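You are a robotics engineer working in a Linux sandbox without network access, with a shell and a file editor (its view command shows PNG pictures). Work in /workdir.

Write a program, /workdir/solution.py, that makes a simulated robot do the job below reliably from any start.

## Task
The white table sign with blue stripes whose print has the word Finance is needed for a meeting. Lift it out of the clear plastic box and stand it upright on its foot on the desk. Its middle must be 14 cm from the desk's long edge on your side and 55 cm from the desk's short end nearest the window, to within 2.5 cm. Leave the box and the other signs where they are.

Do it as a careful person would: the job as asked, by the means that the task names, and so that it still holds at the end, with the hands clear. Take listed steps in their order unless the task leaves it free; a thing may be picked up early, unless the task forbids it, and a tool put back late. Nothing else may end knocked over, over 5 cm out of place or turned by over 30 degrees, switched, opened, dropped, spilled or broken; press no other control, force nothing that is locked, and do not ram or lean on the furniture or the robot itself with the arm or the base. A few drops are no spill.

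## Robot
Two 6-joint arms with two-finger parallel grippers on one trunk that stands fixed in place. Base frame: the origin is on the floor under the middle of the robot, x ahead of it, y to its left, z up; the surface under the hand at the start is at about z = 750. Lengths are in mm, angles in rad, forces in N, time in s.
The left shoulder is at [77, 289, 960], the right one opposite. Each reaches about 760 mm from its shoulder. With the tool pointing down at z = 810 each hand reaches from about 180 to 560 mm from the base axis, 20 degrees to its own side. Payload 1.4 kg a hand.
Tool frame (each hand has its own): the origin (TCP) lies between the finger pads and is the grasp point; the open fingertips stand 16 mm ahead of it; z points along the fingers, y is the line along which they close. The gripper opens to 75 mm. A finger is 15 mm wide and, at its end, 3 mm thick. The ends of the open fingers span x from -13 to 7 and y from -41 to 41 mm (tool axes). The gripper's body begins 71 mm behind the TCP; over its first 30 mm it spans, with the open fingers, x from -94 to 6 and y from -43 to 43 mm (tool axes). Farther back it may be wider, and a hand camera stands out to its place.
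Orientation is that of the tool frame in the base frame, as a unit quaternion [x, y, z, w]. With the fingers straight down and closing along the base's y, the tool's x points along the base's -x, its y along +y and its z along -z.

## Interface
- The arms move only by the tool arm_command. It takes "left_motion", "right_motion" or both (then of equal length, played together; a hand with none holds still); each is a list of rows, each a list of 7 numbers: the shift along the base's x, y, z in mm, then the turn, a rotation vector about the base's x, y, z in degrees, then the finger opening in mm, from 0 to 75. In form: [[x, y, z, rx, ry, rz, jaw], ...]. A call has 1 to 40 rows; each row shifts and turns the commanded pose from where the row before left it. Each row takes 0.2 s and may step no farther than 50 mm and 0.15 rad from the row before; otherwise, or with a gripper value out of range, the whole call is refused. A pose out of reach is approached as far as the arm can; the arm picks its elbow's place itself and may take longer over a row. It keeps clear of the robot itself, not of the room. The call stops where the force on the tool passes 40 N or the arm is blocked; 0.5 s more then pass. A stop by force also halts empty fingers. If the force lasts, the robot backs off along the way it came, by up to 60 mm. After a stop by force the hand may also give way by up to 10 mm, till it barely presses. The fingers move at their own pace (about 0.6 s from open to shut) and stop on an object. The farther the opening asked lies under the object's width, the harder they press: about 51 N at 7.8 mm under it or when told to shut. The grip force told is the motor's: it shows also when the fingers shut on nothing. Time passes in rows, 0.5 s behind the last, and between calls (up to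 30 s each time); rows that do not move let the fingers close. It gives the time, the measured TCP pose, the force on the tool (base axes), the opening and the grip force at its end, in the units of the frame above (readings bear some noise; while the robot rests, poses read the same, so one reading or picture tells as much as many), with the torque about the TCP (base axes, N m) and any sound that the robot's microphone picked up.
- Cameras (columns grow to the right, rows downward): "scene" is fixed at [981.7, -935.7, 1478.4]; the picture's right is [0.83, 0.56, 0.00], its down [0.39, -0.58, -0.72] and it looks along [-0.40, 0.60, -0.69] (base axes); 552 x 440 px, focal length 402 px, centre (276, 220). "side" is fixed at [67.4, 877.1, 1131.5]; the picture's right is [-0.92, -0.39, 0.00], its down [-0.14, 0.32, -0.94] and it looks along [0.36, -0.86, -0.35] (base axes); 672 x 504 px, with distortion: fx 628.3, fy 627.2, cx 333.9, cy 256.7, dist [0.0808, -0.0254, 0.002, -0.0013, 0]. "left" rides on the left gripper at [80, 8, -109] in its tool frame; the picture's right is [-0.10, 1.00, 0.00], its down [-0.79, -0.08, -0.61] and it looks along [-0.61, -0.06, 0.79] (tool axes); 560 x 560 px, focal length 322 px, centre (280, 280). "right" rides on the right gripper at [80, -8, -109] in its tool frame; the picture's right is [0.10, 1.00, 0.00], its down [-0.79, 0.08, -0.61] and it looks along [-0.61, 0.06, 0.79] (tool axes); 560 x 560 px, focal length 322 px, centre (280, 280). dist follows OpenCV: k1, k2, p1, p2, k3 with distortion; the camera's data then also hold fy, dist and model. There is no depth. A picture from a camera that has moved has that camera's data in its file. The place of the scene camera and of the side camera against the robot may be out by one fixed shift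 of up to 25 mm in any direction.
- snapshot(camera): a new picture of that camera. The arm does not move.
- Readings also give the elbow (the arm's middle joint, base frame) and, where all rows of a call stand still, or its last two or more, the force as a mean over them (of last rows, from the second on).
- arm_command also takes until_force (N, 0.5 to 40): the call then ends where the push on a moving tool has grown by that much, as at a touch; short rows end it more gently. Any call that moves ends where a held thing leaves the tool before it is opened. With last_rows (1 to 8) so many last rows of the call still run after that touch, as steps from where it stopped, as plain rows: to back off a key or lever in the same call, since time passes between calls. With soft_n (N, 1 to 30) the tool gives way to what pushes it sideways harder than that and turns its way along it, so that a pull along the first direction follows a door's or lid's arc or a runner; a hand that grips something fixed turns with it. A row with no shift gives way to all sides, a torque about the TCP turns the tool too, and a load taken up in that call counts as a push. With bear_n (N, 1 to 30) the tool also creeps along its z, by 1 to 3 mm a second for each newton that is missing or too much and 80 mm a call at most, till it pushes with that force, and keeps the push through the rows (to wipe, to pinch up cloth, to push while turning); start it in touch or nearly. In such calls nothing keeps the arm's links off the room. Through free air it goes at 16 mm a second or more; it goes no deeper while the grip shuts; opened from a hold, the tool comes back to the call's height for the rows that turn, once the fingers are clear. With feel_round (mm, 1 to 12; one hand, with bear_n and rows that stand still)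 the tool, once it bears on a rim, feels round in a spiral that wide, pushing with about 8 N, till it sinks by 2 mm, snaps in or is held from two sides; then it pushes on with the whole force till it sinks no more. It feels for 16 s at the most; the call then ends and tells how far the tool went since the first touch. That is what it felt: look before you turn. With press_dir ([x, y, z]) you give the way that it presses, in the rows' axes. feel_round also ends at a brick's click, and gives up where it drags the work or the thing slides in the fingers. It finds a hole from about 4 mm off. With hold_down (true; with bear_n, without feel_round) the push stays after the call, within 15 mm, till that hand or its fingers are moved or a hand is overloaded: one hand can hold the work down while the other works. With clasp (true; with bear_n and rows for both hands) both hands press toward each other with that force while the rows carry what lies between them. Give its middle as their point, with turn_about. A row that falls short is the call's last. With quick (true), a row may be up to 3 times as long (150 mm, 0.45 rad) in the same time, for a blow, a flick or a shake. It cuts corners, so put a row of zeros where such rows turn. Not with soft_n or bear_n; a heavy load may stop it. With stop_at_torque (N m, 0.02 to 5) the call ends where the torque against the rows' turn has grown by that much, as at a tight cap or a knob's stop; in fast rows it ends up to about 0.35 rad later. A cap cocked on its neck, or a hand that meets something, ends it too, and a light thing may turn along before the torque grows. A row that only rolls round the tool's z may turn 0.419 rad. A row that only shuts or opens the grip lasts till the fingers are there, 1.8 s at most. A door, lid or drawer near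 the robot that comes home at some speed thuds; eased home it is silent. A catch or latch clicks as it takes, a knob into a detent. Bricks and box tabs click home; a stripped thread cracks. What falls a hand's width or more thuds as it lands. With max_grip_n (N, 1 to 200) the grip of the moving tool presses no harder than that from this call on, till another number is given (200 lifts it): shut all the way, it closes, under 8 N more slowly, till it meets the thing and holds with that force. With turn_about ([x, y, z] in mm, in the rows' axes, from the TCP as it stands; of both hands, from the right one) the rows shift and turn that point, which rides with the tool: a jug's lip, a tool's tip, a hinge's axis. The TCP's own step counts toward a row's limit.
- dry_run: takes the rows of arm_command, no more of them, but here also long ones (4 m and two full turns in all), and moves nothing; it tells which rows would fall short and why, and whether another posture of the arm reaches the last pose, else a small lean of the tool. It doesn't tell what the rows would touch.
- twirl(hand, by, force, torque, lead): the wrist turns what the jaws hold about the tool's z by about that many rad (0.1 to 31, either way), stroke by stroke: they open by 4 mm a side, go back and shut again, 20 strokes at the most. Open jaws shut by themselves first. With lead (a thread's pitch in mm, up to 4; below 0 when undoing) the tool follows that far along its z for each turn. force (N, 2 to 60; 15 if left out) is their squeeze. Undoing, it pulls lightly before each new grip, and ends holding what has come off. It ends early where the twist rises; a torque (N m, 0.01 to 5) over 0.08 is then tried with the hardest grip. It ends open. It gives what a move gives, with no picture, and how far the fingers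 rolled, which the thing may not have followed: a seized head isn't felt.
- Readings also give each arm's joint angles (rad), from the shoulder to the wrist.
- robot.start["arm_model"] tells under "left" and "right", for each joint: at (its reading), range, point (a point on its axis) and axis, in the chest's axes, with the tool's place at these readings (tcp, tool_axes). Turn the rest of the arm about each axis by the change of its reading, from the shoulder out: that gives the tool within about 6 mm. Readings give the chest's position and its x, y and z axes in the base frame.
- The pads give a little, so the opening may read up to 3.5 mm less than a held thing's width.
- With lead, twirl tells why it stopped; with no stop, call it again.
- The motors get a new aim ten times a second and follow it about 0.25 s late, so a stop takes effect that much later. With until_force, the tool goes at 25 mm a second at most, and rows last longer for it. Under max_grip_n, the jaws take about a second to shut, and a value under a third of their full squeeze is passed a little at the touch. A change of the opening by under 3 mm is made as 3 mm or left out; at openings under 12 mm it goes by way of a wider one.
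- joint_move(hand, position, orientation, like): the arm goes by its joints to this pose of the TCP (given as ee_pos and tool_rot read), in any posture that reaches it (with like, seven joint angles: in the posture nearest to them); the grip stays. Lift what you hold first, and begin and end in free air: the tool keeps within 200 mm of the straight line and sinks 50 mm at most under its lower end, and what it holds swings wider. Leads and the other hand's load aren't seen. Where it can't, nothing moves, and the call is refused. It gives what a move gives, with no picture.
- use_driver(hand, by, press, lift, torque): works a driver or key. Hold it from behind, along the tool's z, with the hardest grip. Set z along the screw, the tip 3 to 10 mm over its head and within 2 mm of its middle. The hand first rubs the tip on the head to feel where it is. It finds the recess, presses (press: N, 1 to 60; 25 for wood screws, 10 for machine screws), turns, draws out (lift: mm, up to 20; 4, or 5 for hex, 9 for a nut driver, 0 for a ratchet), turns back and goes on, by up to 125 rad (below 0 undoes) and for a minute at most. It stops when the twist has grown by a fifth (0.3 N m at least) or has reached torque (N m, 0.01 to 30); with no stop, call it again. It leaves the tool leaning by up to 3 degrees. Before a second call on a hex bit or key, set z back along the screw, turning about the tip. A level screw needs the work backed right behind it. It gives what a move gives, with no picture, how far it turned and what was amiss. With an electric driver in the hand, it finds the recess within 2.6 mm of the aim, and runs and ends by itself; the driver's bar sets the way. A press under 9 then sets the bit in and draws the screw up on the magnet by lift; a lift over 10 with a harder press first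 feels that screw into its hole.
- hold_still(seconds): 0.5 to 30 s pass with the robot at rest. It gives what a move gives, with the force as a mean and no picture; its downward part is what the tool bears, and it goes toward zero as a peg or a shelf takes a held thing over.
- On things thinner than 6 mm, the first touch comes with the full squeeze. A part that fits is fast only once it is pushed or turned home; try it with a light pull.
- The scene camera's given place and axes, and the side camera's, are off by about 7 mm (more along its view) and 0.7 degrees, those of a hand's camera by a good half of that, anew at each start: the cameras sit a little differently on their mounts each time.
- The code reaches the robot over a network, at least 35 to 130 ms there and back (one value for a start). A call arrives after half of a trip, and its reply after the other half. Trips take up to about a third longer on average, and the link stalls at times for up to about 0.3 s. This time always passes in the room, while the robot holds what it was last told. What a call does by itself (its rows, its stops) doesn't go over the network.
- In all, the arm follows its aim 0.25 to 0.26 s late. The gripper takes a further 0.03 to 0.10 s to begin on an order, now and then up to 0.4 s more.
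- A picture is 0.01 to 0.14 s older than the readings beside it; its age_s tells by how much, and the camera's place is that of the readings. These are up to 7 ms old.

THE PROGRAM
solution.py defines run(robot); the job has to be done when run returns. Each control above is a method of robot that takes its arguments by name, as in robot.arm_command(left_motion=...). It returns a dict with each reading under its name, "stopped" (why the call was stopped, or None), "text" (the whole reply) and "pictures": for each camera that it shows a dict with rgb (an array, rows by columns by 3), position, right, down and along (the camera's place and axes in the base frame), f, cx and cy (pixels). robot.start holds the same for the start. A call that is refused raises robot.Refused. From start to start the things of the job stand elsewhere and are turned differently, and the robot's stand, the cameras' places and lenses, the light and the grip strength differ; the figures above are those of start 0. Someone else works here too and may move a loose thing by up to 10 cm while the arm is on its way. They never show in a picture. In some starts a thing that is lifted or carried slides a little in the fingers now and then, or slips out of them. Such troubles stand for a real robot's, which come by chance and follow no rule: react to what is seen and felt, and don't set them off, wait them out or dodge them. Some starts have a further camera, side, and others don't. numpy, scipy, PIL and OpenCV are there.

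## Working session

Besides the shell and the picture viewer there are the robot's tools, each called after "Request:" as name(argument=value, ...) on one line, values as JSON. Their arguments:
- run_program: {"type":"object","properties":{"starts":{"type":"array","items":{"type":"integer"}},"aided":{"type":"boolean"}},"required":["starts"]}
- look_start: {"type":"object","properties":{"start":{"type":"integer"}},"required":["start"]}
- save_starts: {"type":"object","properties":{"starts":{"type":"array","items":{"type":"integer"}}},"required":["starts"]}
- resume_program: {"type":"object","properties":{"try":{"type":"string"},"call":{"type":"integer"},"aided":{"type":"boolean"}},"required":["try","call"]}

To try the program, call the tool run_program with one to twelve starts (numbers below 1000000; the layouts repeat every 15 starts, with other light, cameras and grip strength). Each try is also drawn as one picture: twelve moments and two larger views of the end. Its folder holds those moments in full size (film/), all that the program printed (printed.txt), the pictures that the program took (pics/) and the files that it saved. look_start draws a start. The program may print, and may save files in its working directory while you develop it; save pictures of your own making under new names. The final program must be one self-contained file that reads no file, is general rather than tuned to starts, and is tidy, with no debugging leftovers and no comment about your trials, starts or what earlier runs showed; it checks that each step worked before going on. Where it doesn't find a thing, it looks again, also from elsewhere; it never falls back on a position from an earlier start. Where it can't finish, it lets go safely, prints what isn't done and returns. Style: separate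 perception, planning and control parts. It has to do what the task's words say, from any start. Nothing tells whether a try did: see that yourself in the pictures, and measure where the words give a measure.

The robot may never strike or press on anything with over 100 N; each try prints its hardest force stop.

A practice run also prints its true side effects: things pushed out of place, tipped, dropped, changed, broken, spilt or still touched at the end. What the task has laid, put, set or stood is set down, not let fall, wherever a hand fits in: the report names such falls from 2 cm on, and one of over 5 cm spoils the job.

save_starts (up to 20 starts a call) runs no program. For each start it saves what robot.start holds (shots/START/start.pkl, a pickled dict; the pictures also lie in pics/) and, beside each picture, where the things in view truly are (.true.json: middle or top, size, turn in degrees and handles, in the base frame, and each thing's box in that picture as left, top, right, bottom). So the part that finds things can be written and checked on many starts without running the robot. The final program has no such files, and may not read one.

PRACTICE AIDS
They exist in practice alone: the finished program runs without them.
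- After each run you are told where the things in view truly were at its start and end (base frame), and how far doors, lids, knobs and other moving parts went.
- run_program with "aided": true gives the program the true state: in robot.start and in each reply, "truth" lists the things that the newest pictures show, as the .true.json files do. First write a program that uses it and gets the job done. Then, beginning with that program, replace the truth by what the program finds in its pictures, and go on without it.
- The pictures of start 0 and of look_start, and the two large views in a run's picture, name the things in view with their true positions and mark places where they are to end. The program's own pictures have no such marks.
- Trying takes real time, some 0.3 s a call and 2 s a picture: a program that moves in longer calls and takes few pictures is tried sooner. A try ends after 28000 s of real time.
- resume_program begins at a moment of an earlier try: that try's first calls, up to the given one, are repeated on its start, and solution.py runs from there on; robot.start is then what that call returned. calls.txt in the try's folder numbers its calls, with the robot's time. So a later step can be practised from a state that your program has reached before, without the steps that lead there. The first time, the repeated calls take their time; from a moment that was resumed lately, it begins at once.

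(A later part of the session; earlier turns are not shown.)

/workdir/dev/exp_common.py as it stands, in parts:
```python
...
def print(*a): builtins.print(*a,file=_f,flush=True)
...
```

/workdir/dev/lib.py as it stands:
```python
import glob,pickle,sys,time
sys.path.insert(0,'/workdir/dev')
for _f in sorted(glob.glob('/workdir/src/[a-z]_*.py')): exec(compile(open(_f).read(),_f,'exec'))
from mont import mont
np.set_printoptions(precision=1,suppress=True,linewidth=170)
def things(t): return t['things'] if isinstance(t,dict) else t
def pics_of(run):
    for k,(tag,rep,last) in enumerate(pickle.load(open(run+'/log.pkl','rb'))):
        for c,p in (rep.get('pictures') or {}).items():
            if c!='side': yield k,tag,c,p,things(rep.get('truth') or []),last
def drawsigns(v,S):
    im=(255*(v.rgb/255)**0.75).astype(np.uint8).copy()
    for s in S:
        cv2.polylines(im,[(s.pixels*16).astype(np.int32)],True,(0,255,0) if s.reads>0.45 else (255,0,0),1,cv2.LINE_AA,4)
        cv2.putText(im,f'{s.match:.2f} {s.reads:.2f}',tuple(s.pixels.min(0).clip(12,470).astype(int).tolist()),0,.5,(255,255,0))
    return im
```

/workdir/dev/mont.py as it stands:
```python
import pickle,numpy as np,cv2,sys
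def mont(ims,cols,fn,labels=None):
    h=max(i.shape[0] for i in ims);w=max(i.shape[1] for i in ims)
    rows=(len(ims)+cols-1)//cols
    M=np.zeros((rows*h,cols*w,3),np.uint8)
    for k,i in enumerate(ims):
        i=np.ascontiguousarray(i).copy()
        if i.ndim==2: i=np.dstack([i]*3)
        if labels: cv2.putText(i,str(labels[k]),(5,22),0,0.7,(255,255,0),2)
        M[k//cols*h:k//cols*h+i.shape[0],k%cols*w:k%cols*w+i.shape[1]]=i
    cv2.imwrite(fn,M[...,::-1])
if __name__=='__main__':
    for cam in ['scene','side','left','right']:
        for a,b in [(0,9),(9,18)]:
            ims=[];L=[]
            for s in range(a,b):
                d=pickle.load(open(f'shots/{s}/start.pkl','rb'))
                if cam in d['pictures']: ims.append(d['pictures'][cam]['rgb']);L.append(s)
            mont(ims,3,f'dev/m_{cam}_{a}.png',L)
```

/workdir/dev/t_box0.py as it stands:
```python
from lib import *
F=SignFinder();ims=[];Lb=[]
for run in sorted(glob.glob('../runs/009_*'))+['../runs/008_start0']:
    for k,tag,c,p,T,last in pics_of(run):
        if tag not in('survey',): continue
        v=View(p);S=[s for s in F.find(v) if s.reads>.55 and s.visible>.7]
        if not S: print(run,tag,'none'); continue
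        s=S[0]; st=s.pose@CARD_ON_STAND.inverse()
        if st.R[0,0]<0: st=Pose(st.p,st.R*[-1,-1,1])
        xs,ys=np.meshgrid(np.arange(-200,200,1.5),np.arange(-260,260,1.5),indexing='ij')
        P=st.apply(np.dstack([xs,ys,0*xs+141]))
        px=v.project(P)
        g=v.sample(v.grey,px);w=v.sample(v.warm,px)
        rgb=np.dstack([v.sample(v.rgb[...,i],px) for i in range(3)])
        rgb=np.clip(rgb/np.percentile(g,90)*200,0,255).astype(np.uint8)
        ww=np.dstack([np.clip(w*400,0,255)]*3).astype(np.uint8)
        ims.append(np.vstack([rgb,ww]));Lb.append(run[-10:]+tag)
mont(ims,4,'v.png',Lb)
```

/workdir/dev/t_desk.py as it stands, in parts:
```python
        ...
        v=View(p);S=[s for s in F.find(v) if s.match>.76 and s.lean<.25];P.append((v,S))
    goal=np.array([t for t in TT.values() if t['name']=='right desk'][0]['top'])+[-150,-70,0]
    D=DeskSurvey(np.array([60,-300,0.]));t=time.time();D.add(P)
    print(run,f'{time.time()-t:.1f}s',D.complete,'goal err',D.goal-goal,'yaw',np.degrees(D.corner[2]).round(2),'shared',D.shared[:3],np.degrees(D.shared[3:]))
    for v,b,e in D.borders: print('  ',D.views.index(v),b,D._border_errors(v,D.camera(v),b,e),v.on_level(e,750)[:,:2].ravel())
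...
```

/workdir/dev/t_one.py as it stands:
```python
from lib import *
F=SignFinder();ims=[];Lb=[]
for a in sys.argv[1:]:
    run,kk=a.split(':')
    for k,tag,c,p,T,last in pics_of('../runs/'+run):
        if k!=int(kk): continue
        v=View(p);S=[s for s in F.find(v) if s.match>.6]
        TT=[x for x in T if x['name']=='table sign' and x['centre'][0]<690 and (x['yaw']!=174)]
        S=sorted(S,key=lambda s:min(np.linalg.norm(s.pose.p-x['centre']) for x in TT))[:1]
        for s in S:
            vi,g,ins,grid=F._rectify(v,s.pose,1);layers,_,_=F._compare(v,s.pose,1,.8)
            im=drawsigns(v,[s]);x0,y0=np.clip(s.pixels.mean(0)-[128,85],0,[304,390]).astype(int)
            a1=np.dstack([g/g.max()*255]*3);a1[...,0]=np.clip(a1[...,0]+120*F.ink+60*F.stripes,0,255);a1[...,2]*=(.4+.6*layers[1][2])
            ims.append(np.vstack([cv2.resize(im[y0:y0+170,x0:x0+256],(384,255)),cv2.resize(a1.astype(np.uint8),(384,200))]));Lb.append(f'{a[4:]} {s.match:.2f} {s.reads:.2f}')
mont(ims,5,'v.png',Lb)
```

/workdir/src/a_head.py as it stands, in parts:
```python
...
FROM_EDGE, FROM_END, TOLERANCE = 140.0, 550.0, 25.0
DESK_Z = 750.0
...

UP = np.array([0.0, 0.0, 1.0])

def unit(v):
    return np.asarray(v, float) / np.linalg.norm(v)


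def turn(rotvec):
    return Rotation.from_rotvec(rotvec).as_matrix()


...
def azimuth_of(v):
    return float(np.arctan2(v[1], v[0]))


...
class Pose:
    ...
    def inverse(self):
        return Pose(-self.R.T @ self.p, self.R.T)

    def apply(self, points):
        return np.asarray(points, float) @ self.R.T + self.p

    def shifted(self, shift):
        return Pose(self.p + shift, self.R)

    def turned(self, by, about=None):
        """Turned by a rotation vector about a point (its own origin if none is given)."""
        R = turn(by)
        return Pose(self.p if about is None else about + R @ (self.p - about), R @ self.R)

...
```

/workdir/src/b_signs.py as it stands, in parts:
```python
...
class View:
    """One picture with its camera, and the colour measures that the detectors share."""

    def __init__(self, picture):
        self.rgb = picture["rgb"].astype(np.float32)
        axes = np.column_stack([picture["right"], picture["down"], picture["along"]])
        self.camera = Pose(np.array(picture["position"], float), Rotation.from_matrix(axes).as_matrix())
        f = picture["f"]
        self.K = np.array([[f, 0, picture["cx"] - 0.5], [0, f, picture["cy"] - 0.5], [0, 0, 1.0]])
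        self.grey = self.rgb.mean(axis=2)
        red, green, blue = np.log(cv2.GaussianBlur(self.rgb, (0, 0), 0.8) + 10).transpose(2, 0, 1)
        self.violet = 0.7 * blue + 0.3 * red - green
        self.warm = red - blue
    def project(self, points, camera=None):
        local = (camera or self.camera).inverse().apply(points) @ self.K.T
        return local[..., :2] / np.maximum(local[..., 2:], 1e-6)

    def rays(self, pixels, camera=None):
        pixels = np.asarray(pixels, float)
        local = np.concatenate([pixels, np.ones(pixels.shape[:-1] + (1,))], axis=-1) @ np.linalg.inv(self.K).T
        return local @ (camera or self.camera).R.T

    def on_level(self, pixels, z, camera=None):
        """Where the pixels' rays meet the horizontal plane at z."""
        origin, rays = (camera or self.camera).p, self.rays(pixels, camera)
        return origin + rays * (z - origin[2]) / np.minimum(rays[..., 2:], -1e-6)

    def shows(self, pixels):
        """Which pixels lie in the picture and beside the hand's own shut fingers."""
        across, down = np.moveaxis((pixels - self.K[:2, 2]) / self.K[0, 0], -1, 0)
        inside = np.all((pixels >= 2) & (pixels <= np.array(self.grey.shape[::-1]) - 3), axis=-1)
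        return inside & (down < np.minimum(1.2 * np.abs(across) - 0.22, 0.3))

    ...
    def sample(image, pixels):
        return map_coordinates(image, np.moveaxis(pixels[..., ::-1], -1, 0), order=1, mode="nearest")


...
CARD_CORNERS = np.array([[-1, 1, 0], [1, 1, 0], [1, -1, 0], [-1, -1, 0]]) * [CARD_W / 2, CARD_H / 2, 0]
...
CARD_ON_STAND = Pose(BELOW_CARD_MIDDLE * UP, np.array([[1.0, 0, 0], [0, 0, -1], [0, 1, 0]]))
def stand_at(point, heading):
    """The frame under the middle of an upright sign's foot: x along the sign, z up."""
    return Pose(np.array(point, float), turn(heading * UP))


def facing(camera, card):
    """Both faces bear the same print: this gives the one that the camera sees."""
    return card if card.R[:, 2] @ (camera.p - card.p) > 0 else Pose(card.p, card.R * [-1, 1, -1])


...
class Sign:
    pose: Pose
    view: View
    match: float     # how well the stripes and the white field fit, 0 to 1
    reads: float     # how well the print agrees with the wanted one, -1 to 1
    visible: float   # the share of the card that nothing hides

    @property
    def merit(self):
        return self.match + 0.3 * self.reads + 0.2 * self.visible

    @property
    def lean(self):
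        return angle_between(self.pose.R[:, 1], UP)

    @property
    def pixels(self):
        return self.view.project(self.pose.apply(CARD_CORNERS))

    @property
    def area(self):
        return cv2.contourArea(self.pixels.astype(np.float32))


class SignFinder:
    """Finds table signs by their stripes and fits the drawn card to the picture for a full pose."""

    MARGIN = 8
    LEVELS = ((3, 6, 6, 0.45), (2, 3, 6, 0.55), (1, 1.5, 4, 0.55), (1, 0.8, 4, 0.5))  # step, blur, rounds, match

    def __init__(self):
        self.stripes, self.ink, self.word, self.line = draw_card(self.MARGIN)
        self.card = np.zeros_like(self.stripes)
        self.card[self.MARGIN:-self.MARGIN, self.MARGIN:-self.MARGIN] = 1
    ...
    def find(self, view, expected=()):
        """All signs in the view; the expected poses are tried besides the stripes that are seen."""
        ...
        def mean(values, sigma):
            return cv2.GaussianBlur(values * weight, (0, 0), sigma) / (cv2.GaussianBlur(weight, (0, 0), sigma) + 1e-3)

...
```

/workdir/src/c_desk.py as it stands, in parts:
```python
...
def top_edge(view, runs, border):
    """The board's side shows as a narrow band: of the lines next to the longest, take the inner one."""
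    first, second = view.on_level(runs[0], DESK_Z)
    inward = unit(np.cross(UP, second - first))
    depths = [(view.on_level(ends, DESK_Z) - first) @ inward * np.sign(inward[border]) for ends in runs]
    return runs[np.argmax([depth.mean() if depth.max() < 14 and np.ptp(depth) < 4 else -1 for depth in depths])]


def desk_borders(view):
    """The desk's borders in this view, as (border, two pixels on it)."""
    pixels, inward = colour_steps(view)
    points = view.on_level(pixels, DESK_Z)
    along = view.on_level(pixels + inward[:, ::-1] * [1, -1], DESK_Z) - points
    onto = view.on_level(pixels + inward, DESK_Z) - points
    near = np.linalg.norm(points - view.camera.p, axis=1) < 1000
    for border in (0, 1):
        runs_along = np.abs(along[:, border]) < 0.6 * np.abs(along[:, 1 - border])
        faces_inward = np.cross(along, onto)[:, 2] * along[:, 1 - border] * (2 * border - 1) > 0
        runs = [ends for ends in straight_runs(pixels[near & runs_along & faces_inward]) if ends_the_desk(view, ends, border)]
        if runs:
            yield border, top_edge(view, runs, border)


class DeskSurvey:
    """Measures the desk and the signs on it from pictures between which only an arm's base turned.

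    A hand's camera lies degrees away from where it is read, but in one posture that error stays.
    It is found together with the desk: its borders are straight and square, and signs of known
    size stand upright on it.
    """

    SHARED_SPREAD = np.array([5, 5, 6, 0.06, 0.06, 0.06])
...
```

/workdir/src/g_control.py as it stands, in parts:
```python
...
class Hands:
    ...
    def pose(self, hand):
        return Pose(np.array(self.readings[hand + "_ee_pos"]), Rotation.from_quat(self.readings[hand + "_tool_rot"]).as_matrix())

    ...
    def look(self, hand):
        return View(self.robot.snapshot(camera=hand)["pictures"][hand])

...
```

View /workdir/dev/v.png

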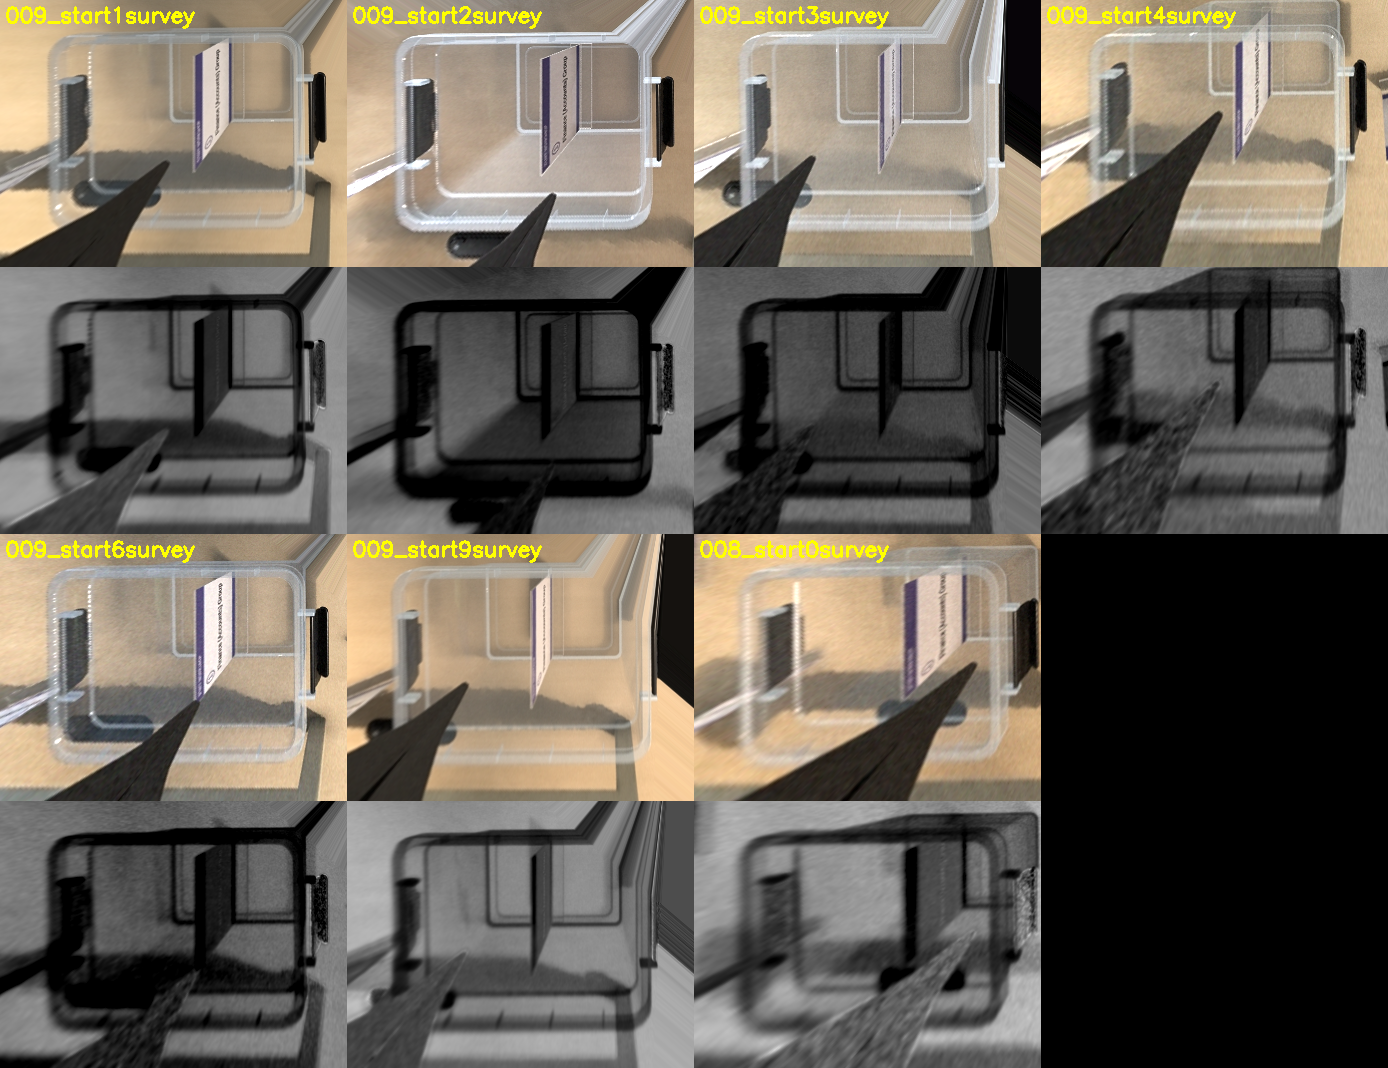

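```bash
cd /workdir; python - <<'E'
s=open('src/c_desk.py').read()
s=s[:s.index("class DeskSurvey:")]+'''class Survey:
    """Measures the desk and the signs on it from pictures between which only an arm's base turned.

    A hand's camera lies degrees away from where it is read, but in one posture that error stays.
    It is found together with the scene: the desk's borders are straight and square, and signs of
    known size stand upright on it. Besides this shared error, each picture has a small one of its own.
    """

    SHARED_SPREAD = np.array([20, 20, 6, 0.06, 0.06, 0.06])
    OWN_SPREAD = np.array([0.003, 0.003, 0.003, 0.005])

    def __init__(self, pivot):
        self.pivot = pivot
        self.views, self.borders, self.sightings = [], [], []
        self.corner, self.shared = np.zeros(3), np.zeros(6)
        self.own, self.stands = np.zeros((0, 4)), np.zeros((0, 4))
        self.knows_desk = False

    @property
    def desk(self):
        return stand_at([*self.corner[:2], DESK_Z], self.corner[2])

    @property
    def goal(self):
        return self.desk.apply([FROM_EDGE, FROM_END, 0])

    def add(self, views, standing, borders=()):
        """Takes in views between which nothing has moved, with their standing signs and desk borders."""
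        first = len(self.stands)
        self.views += views
        self.own = np.vstack([self.own, np.zeros((len(views), 4))])
        for sign in standing:
            place = self.locate(sign)
            gaps = np.linalg.norm(self.stands[first:, :2] - place.p[:2], axis=1)
            if not np.any(gaps < 90):
                self.stands = np.vstack([self.stands, [*place.p[:2], 0, azimuth_of(place.R[:, 0])]])
            self.sightings.append((sign, first + np.argmin(gaps) if np.any(gaps < 90) else len(self.stands) - 1))
        self.borders += borders
        self._adjust()
        return self

    def camera(self, view):
        """Where the view's camera truly was. Straight ahead of its base, the hand is where it is read."""
        own = self.own[self.views.index(view)]
        ahead = min((self._azimuth(other) for other in self.views), key=abs)
        link = turn(self._azimuth(view) * UP)
        shift = link @ self.shared[:3] - turn(ahead * UP) @ self.shared[:3] * [1, 1, 0]
        camera = view.camera.turned(link @ (self.shared[3:] + own[:3]), about=view.hand.p).shifted(shift)
        return camera.turned(own[3] * UP, about=self.pivot)

    def correction(self, view):
        """The motion that takes what is measured in this view to where it truly is."""
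        return self.camera(view) @ view.camera.inverse()

    def locate(self, sign):
        return self.correction(sign.view) @ sign.pose

    def stand_of(self, sign):
        """The adjusted place of a sign that was taken in as standing."""
        return self._stand(next(index for seen, index in self.sightings if seen is sign))

    def _azimuth(self, view):
        return azimuth_of(view.hand.p - self.pivot)

    def _stand(self, index):
        x, y, rise, heading = self.stands[index]
        return stand_at([x, y, DESK_Z + rise], heading)

    def _border_errors(self, view, camera, border, ends):
        """Pixels from the seen line to the modelled one."""
        desk = self.desk
        normal = camera.R.T @ unit(np.cross(desk.p - camera.p, desk.R[:, 1 - border]))
        return view.rays(ends, Pose(np.zeros(3), np.eye(3))) @ normal * view.K[0, 0] / np.linalg.norm(normal[:2])

    def _errors(self, values, borders, scale):
        self.corner, self.shared, own, stands = np.split(values, np.cumsum([3, 6, self.own.size]))
        self.own, self.stands = own.reshape(-1, 4), stands.reshape(-1, 4)
        cameras = {view: self.camera(view) for view in self.views}
        groups = [self._border_errors(view, cameras[view], border, ends) / 0.7 for view, border, ends in borders]
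        for sign, index in self.sightings:
            camera = cameras[sign.view]
            card = facing(camera, self._stand(index) @ CARD_ON_STAND)
            groups.append((sign.view.project(card.apply(CARD_CORNERS), camera) - sign.pixels).ravel())
        misfits = [np.mean(group ** 2) / scale ** 2 + 1e-9 for group in groups]
        errors = [group * np.sqrt(np.log1p(misfit) / misfit) for group, misfit in zip(groups, misfits)]
        priors = [self.shared / self.SHARED_SPREAD, (self.own / self.OWN_SPREAD).ravel(), self.stands[:, 2] / 2, self.corner / 1e4]
        return np.concatenate(errors + priors)

    def _likely_borders(self):
        """The border lines that most views agree on, and the corner where they meet."""
        likely, corner = [], np.zeros(3)
        for border in (0, 1):
            lines = [line for line in self.borders if line[1] == border]
            marks = np.array([view.on_level(ends, DESK_Z, self.camera(view))[:, border].mean() for view, _, ends in lines])
            if lines:
                corner[border] = max(np.sort(marks), key=lambda mark: np.sum(np.abs(marks - mark) < 60))
                likely += [line for line, mark in zip(lines, marks) if abs(mark - corner[border]) < 80]
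        return likely, corner

    def _adjust(self):
        """Least squares in which an observation counts ever less the worse it fits as a whole."""
        borders, corner = self._likely_borders()
        values = np.concatenate([self.corner if self.knows_desk else corner, self.shared, self.own.ravel(), self.stands.ravel()])
        for scale in (4, 1.5) if self.knows_desk else (20, 4, 1.5):
            values = least_squares(self._errors, values, args=(borders, scale), x_scale="jac", ftol=1e-3, max_nfev=12).x
        self._errors(values, borders, 1)
        agreed = [border for view, border, ends in borders
                  if np.abs(self._border_errors(view, self.camera(view), border, ends)).max() < 3]
        self.knows_desk = agreed.count(0) >= 2 and agreed.count(1) >= 2
'''
s=s.replace('''"""The desk's borders in this view, as (border, two pixels on it)."""''','''"""The desk's borders in this view, as (view, border, two pixels on it)."""''')
s=s.replace("yield border, top_edge(view, runs, border)","yield view, border, top_edge(view, runs, border)")
open('src/c_desk.py','w').write(s)
s=open('src/b_signs.py').read()
s=s.replace('''    """One picture with its camera, and the colour measures that the detectors share."""

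    def __init__(self, picture):
''','''    """A hand's picture with its camera and the hand's pose, and the colour measures that the detectors share."""

    def __init__(self, picture, hand):
        self.hand = hand
''')
s=s.replace('''    @property
    def merit(self):''','''    @property
    def wanted(self):
        return self.reads > 0.56 and self.match > 0.65 and self.visible > 0.65 and self.area > 2500

    @property
    def standing(self):
        return self.lean < 0.25 and (self.match > 0.76 or self.wanted)

    @property
    def merit(self):''')
open('src/b_signs.py','w').write(s)
s=open('src/g_control.py').read()
s=s.replace('''View(self.robot.snapshot(camera=hand)["pictures"][hand])''','''View(self.robot.snapshot(camera=hand)["pictures"][hand], self.pose(hand))''')
open('src/g_control.py','w').write(s)
s=open('src/a_head.py').read()
s=s.replace('''UP = np.array''','''# The box, by the middle line of its rim.
BOX_WIDTH, BOX_LENGTH, BOX_HEIGHT, BOX_CORNER, RIM_WIDTH = 278.0, 372.0, 145.0, 35.0, 14.0

UP = np.array''')
open('src/a_head.py','w').write(s)
E
cat > src/d_box.py <<'E'


# ---- The box. Its frame lies on the desk under its middle, with y along its length.

def rim_distance(points):
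    """How far points, given in the box's frame, lie outside the middle line of its rim, seen from above."""
    beyond = np.abs(points[..., :2]) - [BOX_WIDTH / 2 - BOX_CORNER, BOX_LENGTH / 2 - BOX_CORNER]
    return np.linalg.norm(np.maximum(beyond, 0), axis=-1) + np.minimum(beyond.max(axis=-1), 0) - BOX_CORNER


def find_box(survey, near, reach=160, step=3):
    """The box within reach of a point, or None. Its clear rim shows as a cool band over the wood."""
    def plane(cells):
        return np.moveaxis(np.mgrid[-cells:cells + 1, -cells:cells + 1, 0:1][..., 0], 0, -1) * float(step)

    around, outline = plane(81 + reach // step), plane(81)
    points = around + [near[0], near[1], DESK_Z + BOX_HEIGHT]
    coolness, shown = 0, 0
    for view in survey.views:
        pixels = view.project(points, survey.camera(view))
        warm = view.sample(view.warm, pixels)
        band = cv2.GaussianBlur(warm, (0, 0), RIM_WIDTH / step) - cv2.GaussianBlur(warm, (0, 0), 3 / step)
        coolness, shown = coolness + np.clip(band / 0.03, -1, 1) * view.shows(pixels), shown + view.shows(pixels)
    coolness = (coolness / np.maximum(shown, 1)).astype(np.float32)
    fits = []
    for heading in np.radians(np.arange(-90, 90, 2)):
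        rim = np.exp(-0.5 * (rim_distance(outline @ turn(heading * UP)) / (0.3 * RIM_WIDTH)) ** 2).astype(np.float32)
        _, score, _, (column, row) = cv2.minMaxLoc(cv2.matchTemplate(coolness, rim / rim.sum(), cv2.TM_CCORR))
        fits.append((score, heading, row, column))
    score, heading, row, column = max(fits)
    find_box.score = score
    return stand_at([*points[row + 81, column + 81, :2], DESK_Z], heading) if score > 0.1 else None
E
cd dev; cat >> lib.py <<'E'
def mkview(c,p,last): return View(p,Pose(np.array(last[c+'_ee_pos']),Rotation.from_quat(last[c+'_tool_rot']).as_matrix()))
E
sed -i 's/v=View(p)/v=mkview(c,p,last)/' t_reg.py t_one.py t_desk.py t_box0.py
cat > t_sv.py <<'E'
from lib import *
F=SignFinder()
for run in sys.argv[1:]:
    V={};TT={}
    for k,tag,c,p,T,last in pics_of(run):
        for t in T: TT.setdefault((t['name'],tuple(t.get('centre',t.get('top',[0])))),t)
        if c=='scene' or tag=='start': continue
        v=mkview(c,p,last);V.setdefault(tag,[]).append((v,F.find(v)))
    goal=np.array([t for t in TT.values() if t['name']=='right desk'][0]['top'])+[-150,-70,0]
    box=np.array([t for t in TT.values() if 'storage' in t['name']][0]['centre'])
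    near=lambda p:np.array(min([t for t in TT.values() if t['name']=='table sign'],key=lambda t:np.linalg.norm(p[:2]-t['centre'][:2]))['centre'])
    P=V['sweep'];t=time.time()
    D=Survey(np.array([60,-300,0.])).add([v for v,_ in P],[s for _,S in P for s in S if s.standing],[b for v,_ in P for b in desk_borders(v)])
    print(run[-10:],f'{time.time()-t:.1f}s',D.knows_desk,'goal err',(D.goal-goal)[:2],'yaw',np.degrees(D.corner[2]).round(2),'sh',D.shared[:3],np.degrees(D.shared[3:]),'rel',*[D.desk.inverse().apply(D._stand(i).p)[:2]-(near(D.stands[i])-goal+[140,550,0])[:2] for i in range(len(D.stands))])
    t=time.time();b=find_box(D,box+[20,20,0]);print(f'   sweep box {time.time()-t:.1f}s {find_box.score:.2f}',b and (D.desk.inverse().apply(b.p)[:2]-(box-goal+[140,550,0])[:2],np.degrees(azimuth_of(b.R[:,0])).round()))
    for tag in('survey','look','look2'):
      for v,S in V.get(tag,[]):
        W=[s for s in S if s.wanted]
        if not W: print('  ',tag,'none');continue
        L=Survey(np.array([60,300,0.])).add([v],[s for s in S if s.standing]);st=L.stand_of(W[0]);b=find_box(L,st.p)
        print('  ',tag,'raw',W[0].pose.p-near(st.p)-[0,0,4],'adj',st.p-near(st.p)+[0,0,54],'yaw',((np.degrees(azimuth_of(st.R[:,0]))+90)%180-90).round(1),'sh',L.shared[2].round(),np.degrees(L.shared[3:]),f'box {find_box.score:.2f}',b and ((b.p-st.p)[:2],np.degrees(azimuth_of(b.R[:,0])).round()))
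E
python t_sv.py ../runs/009_* ../runs/008_*
```

```text
009_start1 0.4s True goal err [1.7 4.6] yaw 2.12 sh [-21.4  13.5   1.9] [ 2.7  4.  -1.6] rel [-11. 386.] [320.9 194.8] [ 6.9 13.4]
   sweep box 0.4s 0.30 (array([1.8, 3. ]), np.float64(0.0))
   survey raw [ 8.9 21.4 -1.6] adj [ 9.6 11.  -3.2] yaw 3.4 sh -5.0 [-1.9  0.7  0. ] box 0.65 (array([-9.,  6.]), np.float64(4.0))
   look raw [8.2 8.3 5. ] adj [ 5.3  6.2 -3.2] yaw 3.6 sh -7.0 [-0.6  1.   0. ] box 0.36 (array([-6., 15.]), np.float64(6.0))
   look2 raw [11.9  0.2  8.7] adj [ 0.7 -1.5 -3.3] yaw 3.6 sh -6.0 [-1.6  3.8  0. ] box 0.33 (array([ -6., -12.]), np.float64(2.0))
009_start2 0.8s True goal err [-2.2  2.2] yaw 0.95 sh [-32.6   7.4   2.8] [ 1.5  5.8 -1. ] rel [323.8 192.1] [-10.  378.9] [17.3 50.6] [ 4.3 -1. ] [51.5 25.8]
   sweep box 0.3s 0.34 (array([-13.5,   7.7]), np.float64(-8.0))
   survey raw [ 1.5 11.3 -2.7] adj [-12.4   0.8  -3.7] yaw -5.0 sh -3.0 [-1.2  3.6  0. ] box 0.57 (array([-6.,  9.]), np.float64(-4.0))
   look raw [9.1 2.9 4.7] adj [-1.4 -4.2 -2.7] yaw -4.8 sh -4.0 [-2.3  3.5  0. ] box 0.43 (array([-6.,  6.]), np.float64(-4.0))
   look2 raw [ 0.8 -2.6  3.1] adj [-3.1 -6.9 -3. ] yaw -5.0 sh -3.0 [-1.8  0.7  0. ] box 0.38 (array([-6., -9.]), np.float64(-6.0))
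009_start3 0.3s True goal err [-1.1  3.8] yaw 0.39 sh [-9.7  0.5  1.1] [ 0.7  0.6 -0. ] rel [-15.5 374.3] [317.8 192.3] [10.8 16.4] [5.2 3.8]
   sweep box 0.3s 0.32 (array([-32.8, -26.8]), np.float64(-10.0))
   survey raw [18.4 12.7  1. ] adj [ 0.7 -7.2 -3.5] yaw -2.5 sh 1.0 [-3.   5.1 -0. ] box 0.60 (array([-9.,  6.]), np.float64(-2.0))
009_start4 0.6s True goal err [ 4.6 -5.8] yaw -1.31 sh [-7.2  0.7  3.9] [-0.7 -2.3  0.4] rel [-17.  357.1] [320.9 189.8] [5.2 9.7]
   sweep box 0.4s 0.22 (array([ 41.2, -44. ]), np.float64(-90.0))
   survey raw [-5.4  1.4 -7. ] adj [ 5.5 -0.6 -3.6] yaw 0.8 sh -2.0 [-0.6 -1.7  0. ] box 0.67 (array([-12.,   6.]), np.float64(2.0))
   look raw [-5.9  4.7 -3. ] adj [ 0.5  5.3 -3.7] yaw 0.7 sh -3.0 [ 0.2 -2.   0. ] box 0.41 (array([-9., 15.]), np.float64(2.0))
   look2 raw [-9.7  6.2 -4.3] adj [-6.4  4.8 -4. ] yaw 0.4 sh -0.0 [-0.2 -1.1 -0. ] box 0.35 (array([-6., -3.]), np.float64(0.0))
009_start6 0.6s True goal err [-8.5 -3.2] yaw 1.99 sh [-1.   5.   3.5] [-0.1  0.2 -0.6] rel [-18.9 370.2] [318.8 199.1] [1.  5.1] [11.5 27.2]
   sweep box 0.3s 0.46 (array([-3.1,  5.3]), np.float64(4.0))
   survey raw [ 4.6 14.8 -6.2] adj [ 2.7  8.6 -3.9] yaw 0.9 sh -1.0 [-1.1  0.8  0. ] box 0.63 (array([-9.,  9.]), np.float64(2.0))
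   look raw [ 4.   8.9 -0.6] adj [ 1.4  6.7 -3.7] yaw 1.0 sh -3.0 [-0.7  0.8  0. ] box 0.39 (array([-9., 15.]), np.float64(4.0))
   look2 raw [ 0.5  0.7 -0.5] adj [-4.6  1.2 -2.8] yaw 0.7 sh 0.0 [-0.4  1.7  0. ] box 0.34 (array([-6., -6.]), np.float64(0.0))
009_start9 0.3s True goal err [-6.6 -1.7] yaw -1.41 sh [10.9 -5.1  2.7] [ 2.2 -2.5  0.5] rel [ 71.1 760. ] [317.8 190.7]
   sweep box 0.4s 0.63 (array([5.5, 2.4]), np.float64(-2.0))
   survey raw [16.5 -0.8 10.6] adj [ 3.4 -7.8 -3. ] yaw 0.5 sh -3.0 [-0.3  3.6  0. ] box 0.58 (array([-9.,  3.]), np.float64(2.0))
008_start0 0.5s True goal err [ 0.8 -9.2] yaw 0.11 sh [-13.7   5.8   2.5] [ 2.   2.9 -0.7] rel [6.2 9.7] [ 87.2 596.7] [2.  2.5] [0.7 0.8]
   sweep box 0.4s 0.60 (array([-7.2, -1.1]), np.float64(0.0))
   survey raw [-3.5 -5.  -6.9] adj [-0.4 -8.4 -3.9] yaw -0.3 sh -1.0 [-0.7 -0.4 -0. ] box 0.50 (array([-12.,  12.]), np.float64(2.0))
```

```bash
cd /workdir/dev; cat > t_box1.py <<'E'
from lib import *
import lib
F=SignFinder();A=[]
for run in sorted(glob.glob('../runs/009_*'))+['../runs/008_start0']:
    for k,tag,c,p,T,last in pics_of(run):
        if tag not in('survey','look'): continue
        v=mkview(c,p,last);S=F.find(v);W=[s for s in S if s.wanted]
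        if W: L=Survey(np.array([60,300,0.])).add([v],[s for s in S if s.standing]);A.append((tag,L,L.stand_of(W[0])))
for h,w,l in [(145,278,372),(137,284,380),(133,287,386),(129,290,392),(125,294,398),(133,281,386),(133,293,386),(133,287,394),(133,287,378)]:
    lib.BOX_HEIGHT,lib.BOX_WIDTH,lib.BOX_LENGTH=h,w,l
    out={}
    for tag,L,st in A:
        b=find_box(L,st.p,reach=45); out.setdefault(tag,[]).append([100*find_box.score,*(b.p-st.p)[:2]])
    print(h,w,l,*[(t,np.mean(o,0),np.std(o,0)) for t,o in out.items()])
E
python t_box1.py
```

```text
145 278 372 ('survey', array([60.1, -9.4,  7.3]), array([5.1, 1.9, 2.7])) ('look', array([39.6, -7.5, 12.8]), array([2.3, 1.5, 3.9]))
137 284 380 ('survey', array([64.6, -0.9, -1.3]), array([6.7, 1.4, 1.5])) ('look', array([46.9,  0.8, -0.8]), array([0.8, 1.3, 4.9]))
133 287 386 ('survey', array([64.7,  2.6, -5.6]), array([6.9, 1.9, 1.9])) ('look', array([48.7,  4.5, -6.8]), array([2. , 1.5, 4.9]))
129 290 392 ('survey', array([64.5,  6.4, -9.4]), array([7.3, 2.5, 2.5])) ('look', array([ 49.5,   8.2, -12. ]), array([2.4, 1.3, 5.2]))
125 294 398 ('survey', array([ 64.4,   9.9, -13.7]), array([7.2, 2.6, 3.5])) ('look', array([ 48.6,  11.2, -16.5]), array([3. , 1.3, 4.5]))
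133 281 386 ('survey', array([62.2,  0.9, -5.6]), array([7.3, 2.1, 1.9])) ('look', array([48.3,  3. , -6.8]), array([3. , 2.1, 4.9]))
133 293 386 ('survey', array([64.5,  3.4, -5.6]), array([6.4, 1. , 1.9])) ('look', array([47.8,  5.2, -6. ]), array([1.8, 1.3, 5.2]))
133 287 394 ('survey', array([57. ,  2.6, -4.7]), array([5.1, 1.9, 1.5])) ('look', array([46.4,  4.5, -2.2]), array([0.6, 1.5, 3.9]))
133 287 378 ('survey', array([65.6,  2.6, -5.1]), array([9.2, 1.9, 2.1])) ('look', array([49.9,  4.5, -9.8]), array([1.7, 1.5, 3.3]))
```

```bash
cd /workdir; sed -i 's/^BOX_WIDTH, BOX_LENGTH.*/BOX_WIDTH, BOX_LENGTH, BOX_HEIGHT, BOX_CORNER, RIM_WIDTH = 284.0, 380.0, 141.0, 35.0, 14.0/' src/a_head.py; sed -i 's/near\[1\], DESK_Z + BOX_HEIGHT\]/near[1], DESK_Z + BOX_HEIGHT - 4]/; s/score > 0.1 else/score > 0.33 else/' src/d_box.py; for r in 005_start1 005_start8; do grep -v snapshot runs/$r/dbg.txt | cut -c1-170 | tail -n 22; echo; done
```

```text
carry left t 32.3 tgt [391.2 143.3 987.7] err [2.6 0.1 6.1] [-0.6 -0.6  0.4] F [4.0, -1.5, -2.1] w 3.6 57.8 None []
SIGN carry t 32.3 [449.0, 126.0, 977.0] -23.0 4 [916.0, 1038.0] | intool [-37.    2.3  47.5] 3.6 57.8 None
carry left t 34.3 tgt [330.  50. 990.] err [-2.7  5.4  0.9] [-0.2  0.1  0.3] F [-2.4, 2.3, -2.2] w 3.6 57.9 None []
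SIGN carry t 34.3 [373.0, 24.0, 968.0] -43.0 9 [898.0, 1038.0] | intool [-32.    5.1  50.5] 3.6 57.9 None
carry left t 36.1 tgt [301.1 -24.2 985.5] err [-0.4 -0.1 -0.1] [ 0.3 -0.1 -0.6] F [0.7, 1.8, -1.6] w 3.6 57.3 None []
SIGN carry t 36.1 [343.0, -59.0, 960.0] -51.0 10 [890.0, 1031.0] | intool [-29.9   7.   51.9] 3.6 57.3 None
carry left t 38.0 tgt [ 274.9 -103.8  980. ] err [ 3.7 -0.4  1.3] [-0.4 -0.2 -0. ] F [-2.1, 6.6, -4.5] w 3.6 57.4 None []
SIGN carry t 38.0 [318.0, -141.0, 955.0] -57.0 10 [885.0, 1026.0] | intool [-28.1   9.2  52.2] 3.6 57.4 None
lower left t 39.4 tgt [ 287.4 -120.7  934.9] err [-0.5 -0.6  3.7] [-0.2 -0.  -0. ] F [-0.5, -0.1, 0.7] w 3.6 58.0 None []
SIGN lower t 39.4 [327.0, -158.0, 912.0] -57.0 10 [842.0, 983.0] | intool [-28.1   9.9  52.7] 3.6 58.0 None
lower left t 40.8 tgt [ 296.1 -137.3  888.4] err [-2.2  0.8 -1. ] [ 0.2  0.  -0. ] F [-2.3, 4.5, -0.3] w 3.6 58.3 None []
SIGN lower t 40.8 [334.0, -172.0, 861.0] -57.0 10 [789.0, 932.0] | intool [-27.9  10.4  51.7] 3.6 58.3 None
lower left t 42.0 tgt [ 304.9 -153.8  842. ] err [ 0.5 -1.6  4.1] [-0.5 -0.3 -0. ] F [-3.0, 5.4, 0.2] w 3.6 57.8 None []
SIGN lower t 42.0 [345.0, -191.0, 820.0] -57.0 9 [750.0, 889.0] | intool [-27.4  10.   51.6] 3.6 57.8 None
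set left t 43.0 pos [ 307.3 -159.2  843.7] F [-2.4, 4.7, -0.3] T [-0.07, 0.01, 0.0] w 3.6 58.0 None []
SIGN set t 43.0 [347.0, -195.0, 818.0] -57.0 8 [750.0, 887.0] | intool [-27.   10.1  51.8] 3.6 58.0 None
open left t 44.8 pos [ 308.2 -161.1  845. ] F [-1.1, 2.4, 1.0] T [-0.02, 0.02, 0.01] w 50.1 0.1 None ['left_mean force: [-1.36, 2.17, 0.99]', 'right_mean force: [0.26, 0.
SIGN open t 44.8 [344.0, -195.0, 804.0] -55.0 0 [750.0, 857.0] | intool [-14.2   8.2  62. ] 50.1 0.1 None
away left t 46.4 tgt [ 293.2 -161.1  975. ] err [  1.7   2.7 -10.1] [1.3 0.4 0.1] F [-0.4, 0.5, -2.6] w 50.1 0.0 None []
SIGN away t 46.4 [344.0, -195.0, 804.0] -55.0 0 [750.0, 857.0] | intool [ 40.5  15.4 166.6] 50.1 0.0 None
GOAL [ 340. -200.  750.]
SIGN end t 46.4 [344.0, -195.0, 804.0] -55.0 0 [750.0, 857.0] | intool [ 40.5  15.4 166.6] 50.1 0.0 None

carry left t 33.0 tgt [416.3 143.1 989. ] err [3.1 1.5 6.8] [-0.2 -0.4  0.6] F [3.6, -0.8, -0.4] w 3.7 55.5 None []
SIGN carry t 33.0 [474.0, 121.0, 984.0] -19.0 2 [926.0, 1042.0] | intool [-41.4  -4.   44.1] 3.7 55.5 None
carry left t 35.2 tgt [330.  50. 990.] err [1.5 0.6 2. ] [-0.5  0.  -0.1] F [1.6, -1.4, -0.4] w 3.7 54.7 None []
SIGN carry t 35.2 [372.0, 5.0, 976.0] -40.0 5 [913.0, 1039.0] | intool [-40.   -8.7  48. ] 3.7 54.7 None
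carry left t 36.9 tgt [326.6 -28.  986. ] err [-2.3  4.2 -1.9] [0.1 0.1 0. ] F [-5.5, 7.4, -5.0] w 3.7 54.4 None []
SIGN carry t 36.9 [360.0, -74.0, 966.0] -44.0 6 [903.0, 1030.0] | intool [-39.2 -10.9  49.6] 3.7 54.4 None
carry left t 38.5 tgt [ 321.6 -106.5  980. ] err [ 2.1 -0.7  1.9] [-0.2 -0.4  0. ] F [-3.6, 7.1, -4.8] w 3.7 54.4 None []
SIGN carry t 38.5 [355.0, -162.0, 963.0] -48.0 5 [900.0, 1026.0] | intool [-39.4 -12.9  51.2] 3.7 54.4 None
lower left t 40.0 tgt [ 333.  -123.6  935.3] err [ 0.1 -2.   4.8] [-0.2 -0.2 -0. ] F [-0.3, -0.3, 0.6] w 3.7 54.8 None []
SIGN lower t 40.0 [364.0, -180.0, 921.0] -48.0 5 [858.0, 984.0] | intool [-38.7 -12.9  51.2] 3.7 54.8 None
lower left t 41.4 tgt [ 342.3 -140.1  888.6] err [-1.1  0.3  1.7] [ 0.  -0.2  0.1] F [0.1, -0.4, 1.2] w 3.7 55.2 None []
SIGN lower t 41.4 [372.0, -193.0, 871.0] -48.0 6 [807.0, 934.0] | intool [-38.1 -12.3  50.5] 3.7 55.2 None
lower left t 42.8 tgt [ 351.6 -156.5  842. ] err [-3.1  4.1 -5.3] [0.7 0.1 0.1] F [-4.5, 5.2, 0.3] w 3.7 55.5 None []
SIGN lower t 42.8 [378.0, -205.0, 816.0] -48.0 7 [751.0, 881.0] | intool [-37.  -12.9  50.3] 3.7 55.5 None
set left t 43.8 pos [ 349.9 -154.4  834.5] F [-2.7, 2.8, 0.1] T [0.11, 0.1, 0.03] w 3.7 54.9 None []
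SIGN set t 43.8 [380.0, -207.0, 814.0] -48.0 6 [750.0, 879.0] | intool [-37.  -12.5  50.7] 3.7 54.9 None
open left t 45.4 pos [ 354.6 -160.2  839.7] F [-0.3, 1.2, 0.3] T [0.01, 0.04, 0.03] w 49.6 0.1 None ['left_mean force: [-1.65, 1.76, 0.21]', 'right_mean force: [0.35, 0.5
SIGN open t 45.4 [382.0, -209.0, 804.0] -48.0 0 [750.0, 857.0] | intool [-22.9 -11.9  61.1] 49.6 0.1 None
away left t 47.0 tgt [ 339.6 -160.2  969.7] err [ 2.3 -0.3 -8.8] [ 0.2  0.1 -0.2] F [-1.0, 3.2, -2.6] w 49.6 0.1 None []
SIGN away t 47.0 [382.0, -209.0, 804.0] -48.0 0 [750.0, 857.0] | intool [ 37.7  -1.9 164.8] 49.6 0.1 None
GOAL [ 390. -200.  750.]
SIGN end t 47.0 [382.0, -209.0, 804.0] -48.0 0 [750.0, 857.0] | intool [ 37.7  -1.9 164.8] 49.6 0.1 None
```

```bash
cd /workdir; for r in 006_start6 004_start1 008_start0; do grep -v snapshot runs/$r/dbg.txt | cut -c1-150 | grep -v "^SIGN.*xx" | tail -n 24; echo; done | cut -c1-150 | head -n 75
```

```text
['stopped', 'text', 'time', 'left_ee_pos', 'left_tool_rot', 'left_force', 'left_wrist_torque', 'left_width', 'left_grip_force', 'left_joint angles', '
lback left t 54.6 tgt [ 300  100 1020] err [ 3.  -1.8  5.1] [ 0.  -0.8  0.2] F [1.1, -3.0, 2.0] w 75.0 0.0 None []
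[ 313.9 -260.9  926.3] (array([ 0.1, -0.2,  2.2,  0.8,  1.4, -0.4]), np.float64(0.05225861515657629))
close right t 56.9 tgt [ 313.9 -260.9  926.3] err [ 1.7 -1.4 -0. ] [ 0.8 -0.5  0.3] F [0.2, -0.7, 2.3] w 0.0 43.4 None []
close right t 57.9 tgt [ 313.9 -260.9  926.3] err [ 0.2  0.1 -1.2] [ 0.1 -0.2 -0.1] F [1.7, -1.2, 1.4] w 0.0 43.3 None []
[ 333.  -248.   891.7] (array([ 0.1, -0.1,  2.3,  0.6,  1.4, -0.3]), np.float64(0.05013207957101409))
close right t 59.1 tgt [ 333.  -248.   891.7] err [-0.8 -1.1  1.1] [-0.4  0.2  0.1] F [-1.5, -2.0, 1.2] w 0.0 43.6 None []
close right t 60.1 tgt [ 333.  -248.   891.7] err [-0.   0.8 -1.2] [-0.1 -0.1 -0.3] F [1.2, -0.7, 1.1] w 0.0 43.6 None []
[ 337.2 -249.2  885.8] (array([ 0.1, -0. ,  2.3,  0.6,  1.2, -0.8]), np.float64(0.0010173797971141068))
close right t 61.9 tgt [ 337.2 -249.2  885.8] err [-2.8  1.6 -3.5] [-0.2  0.4 -0.1] F [-4.1, 1.6, -1.9] w 0.0 43.0 None []
close right t 63.2 tgt [ 337.2 -249.2  885.8] err [-0.5 -0.  -0.2] [-0.2  0.4  0.2] F [1.3, 1.4, 0.0] w 0.0 43.3 None []
[ 333.5 -243.6  885.8] (array([ 0.2, -0.2,  2.4,  0.4,  1.6,  0.1]), np.float64(0.034795909173790954))
close right t 65.7 tgt [ 333.5 -243.6  885.8] err [ 2.7 -0.5  0.5] [ 0.2 -0.3  0.3] F [-1.9, -1.5, -0.9] w 0.0 43.7 None []
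close right t 66.8 tgt [ 333.5 -243.6  885.8] err [ 1.8 -0.5  0.7] [ 0.3 -0.2  0.3] F [2.4, -0.3, -0.5] w 0.0 43.8 None []

SIGN set t 82.8 [331.0, -198.0, 817.0] -24.0 3 [759.0, 875.0] | intool [12.6 -2.7 17.9] 3.6 None
set right t 83.6 pos [ 342.5 -199.6  831.4] F [-1.3, 1.4, 2.3] T [0.08, -0.23, -0.01] w 3.6 57.7 None ['stops so far: 1, the hardest at 40 N']
SIGN set t 83.6 [332.0, -198.0, 813.0] -24.0 3 [754.0, 871.0] | intool [12.1 -2.1 17.4] 3.6 None
set right t 84.4 pos [ 342.9 -199.5  831. ] F [-0.9, 2.1, 4.6] T [0.09, -0.2, -0.05] w 3.6 58.6 None ['stops so far: 1, the hardest at 40 N']
SIGN set t 84.4 [332.0, -198.0, 812.0] -24.0 3 [754.0, 871.0] | intool [12.4 -2.3 17.9] 3.6 None
set right t 85.2 pos [ 343.1 -199.3  830.5] F [-1.9, 1.2, 7.0] T [0.03, -0.44, -0.03] w 3.6 58.4 None ['stops so far: 1, the hardest at 40 N']
SIGN set t 85.2 [332.0, -198.0, 812.0] -24.0 3 [754.0, 871.0] | intool [12.5 -2.6 17.4] 3.6 None
set right t 86.0 pos [ 342.6 -199.4  829.6] F [0.1, 0.7, 10.3] T [-0.09, -0.64, -0.01] w 3.6 57.5 None ['stops so far: 1, the hardest at 40 N']
SIGN set t 86.0 [331.0, -198.0, 812.0] -24.0 2 [754.0, 870.0] | intool [12.9 -2.6 16.5] 3.6 None
set right t 86.8 pos [ 341.6 -198.8  827.9] F [-3.0, 1.7, 13.2] T [-0.33, -0.6, -0.06] w 3.9 57.8 None ['stops so far: 1, the hardest at 40 N']
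SIGN set t 86.8 [331.0, -197.0, 810.0] -24.0 1 [754.0, 866.0] | intool [12.2 -2.  16.9] 3.9 None
set right t 87.6 pos [ 340.5 -198.3  825.5] F [-5.7, 1.3, 14.9] T [-0.27, -0.56, -0.08] w 3.9 58.0 None ['stops so far: 1, the hardest at 40 N']
SIGN set t 87.6 [330.0, -196.0, 808.0] -24.0 0 [754.0, 861.0] | intool [12.1 -1.6 16.5] 3.9 None
set right t 88.4 pos [ 340.5 -198.1  825.1] F [-5.7, 1.1, 18.8] T [-0.18, -0.29, -0.09] w 3.6 57.8 None ['stops so far: 1, the hardest at 40 N']
SIGN set t 88.4 [330.0, -196.0, 808.0] -24.0 0 [754.0, 861.0] | intool [12.  -1.7 16.1] 3.6 None
set right t 89.2 pos [ 340.6 -197.9  824.7] F [-5.7, -0.2, 21.7] T [-0.17, -0.15, -0.1] w 3.6 58.0 None ['stops so far: 1, the hardest at 40 N']
SIGN set t 89.2 [330.0, -196.0, 808.0] -24.0 0 [754.0, 861.0] | intool [12.  -2.  15.7] 3.6 None
open right t 90.8 pos [ 339.6 -200.8  797.5] F [2.5, 2.7, 3.4] T [-0.16, 0.19, -0.01] w 50.1 0.1 None ['left_mean force: [1.47, -0.91, 0.71]', 'right_
SIGN open t 90.8 [327.0, -204.0, 808.0] -25.0 0 [754.0, 861.0] | intool [ 10.   -7.5 -11.2] 50.1 None
away right t 92.4 tgt [ 324.6 -200.8  927.5] err [ -3.3  -8.4 -11.1] [-1.6  1.   0.1] F [-0.6, -0.7, -2.9] w 50.4 0.1 None ['stops so far: 1, the hard
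SIGN away t 92.4 [326.0, -206.0, 808.0] -25.0 0 [754.0, 861.0] | intool [  5.4   8.1 108.1] 50.4 None
rlook right t 95.4 tgt [ 260. -330.  990.] err [ 2.7 -0.5  0.9] [ 0.7 -0.3 -0.3] F [1.9, 1.6, -0.6] w 50.4 0.1 None ['stops so far: 1, the hardest at 
GOAL [ 340. -200.  750.]
SIGN end t 95.4 [326.0, -206.0, 808.0] -25.0 0 [754.0, 861.0] | intool [-160.4 -381.1  272.4] 49.8 None

  1 go l t 1.5 n 3 d [ 0.   0.  70.9] at [ 314.1  118.1 1020. ] F [-3.3, 2.2, -2.4] w 0.0  REACH | S [570.  72. 808.] y0 t0 foot754
  1 go r t 1.5 n 3 d [ 0.   0.  71.2] at [ 386.7 -262.4 1015.3] F [-5.3, -0.9, -2.9] w 0.0  REACH | S [570.  72. 808.] y0 t0 foot754
  2 go/travel l t 4.7 n 12 d [ 66.3 279.7  50. ] at [ 379.5  396.9 1065.5] F [1.8, -0.2, -1.2] w 0.0   | S [570.  72. 808.] y0 t0 foot754
  2 go/travel r t 4.7 n 12 d [-185.3  130.8   24.7] at [ 201.2 -131.9 1041.2] F [1.2, 1.3, 1.7] w 0.0   | S [570.  72. 808.] y0 t0 foot754
  5 sweep r t 7.0 n 7 d [ 65.2 -93.1   0. ] at [ 263.9 -224.2 1040.2] F [-0.2, 0.0, 0.1] w 0.0   | S [570.  72. 808.] y0 t0 foot754
  7 sweep r t 9.2 n 7 d [  10.4 -113.7    0. ] at [ 275.  -337.  1038.8] F [0.2, 1.2, -0.4] w 0.0   | S [570.  72. 808.] y0 t0 foot754
  9 sweep r t 11.4 n 7 d [ -47.9 -103.4    0. ] at [ 228.8 -440.1 1040.1] F [0.8, 0.6, 0.2] w 0.0   | S [570.  72. 808.] y0 t0 foot754
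 11 sweep r t 13.5 n 7 d [-93.8 -66.1   0. ] at [ 136.1 -509.5 1041.4] F [1.1, -1.6, 1.9] w 0.0   | S [570.  72. 808.] y0 t0 foot754
[-1.218, -0.192, 0.0, 1.737, 1.377, 1.576, 0.005]
 13 look40 l t 17.4 n 15 d [ 129.1 -329.5 -114.8] at [508.1  68.4 959.9] F [1.3, -1.4, 1.4] w 0.0   | S [570.  72. 808.] y0 t0 foot754
 15 look-40 l t 21.8 n 18 d [ 0.5 -0.9 -8.9] at [509.7  65.7 941.3] F [4.1, -2.1, 1.1] w 0.0   | S [570.  72. 808.] y0 t0 foot754
 17 back r t 25.1 n 13 d [143.3 170.5   0. ] at [ 275.7 -336.8 1039.4] F [-0.4, -1.9, 0.6] w 0.0   | S [570.  72. 808.] y0 t0 foot754
```

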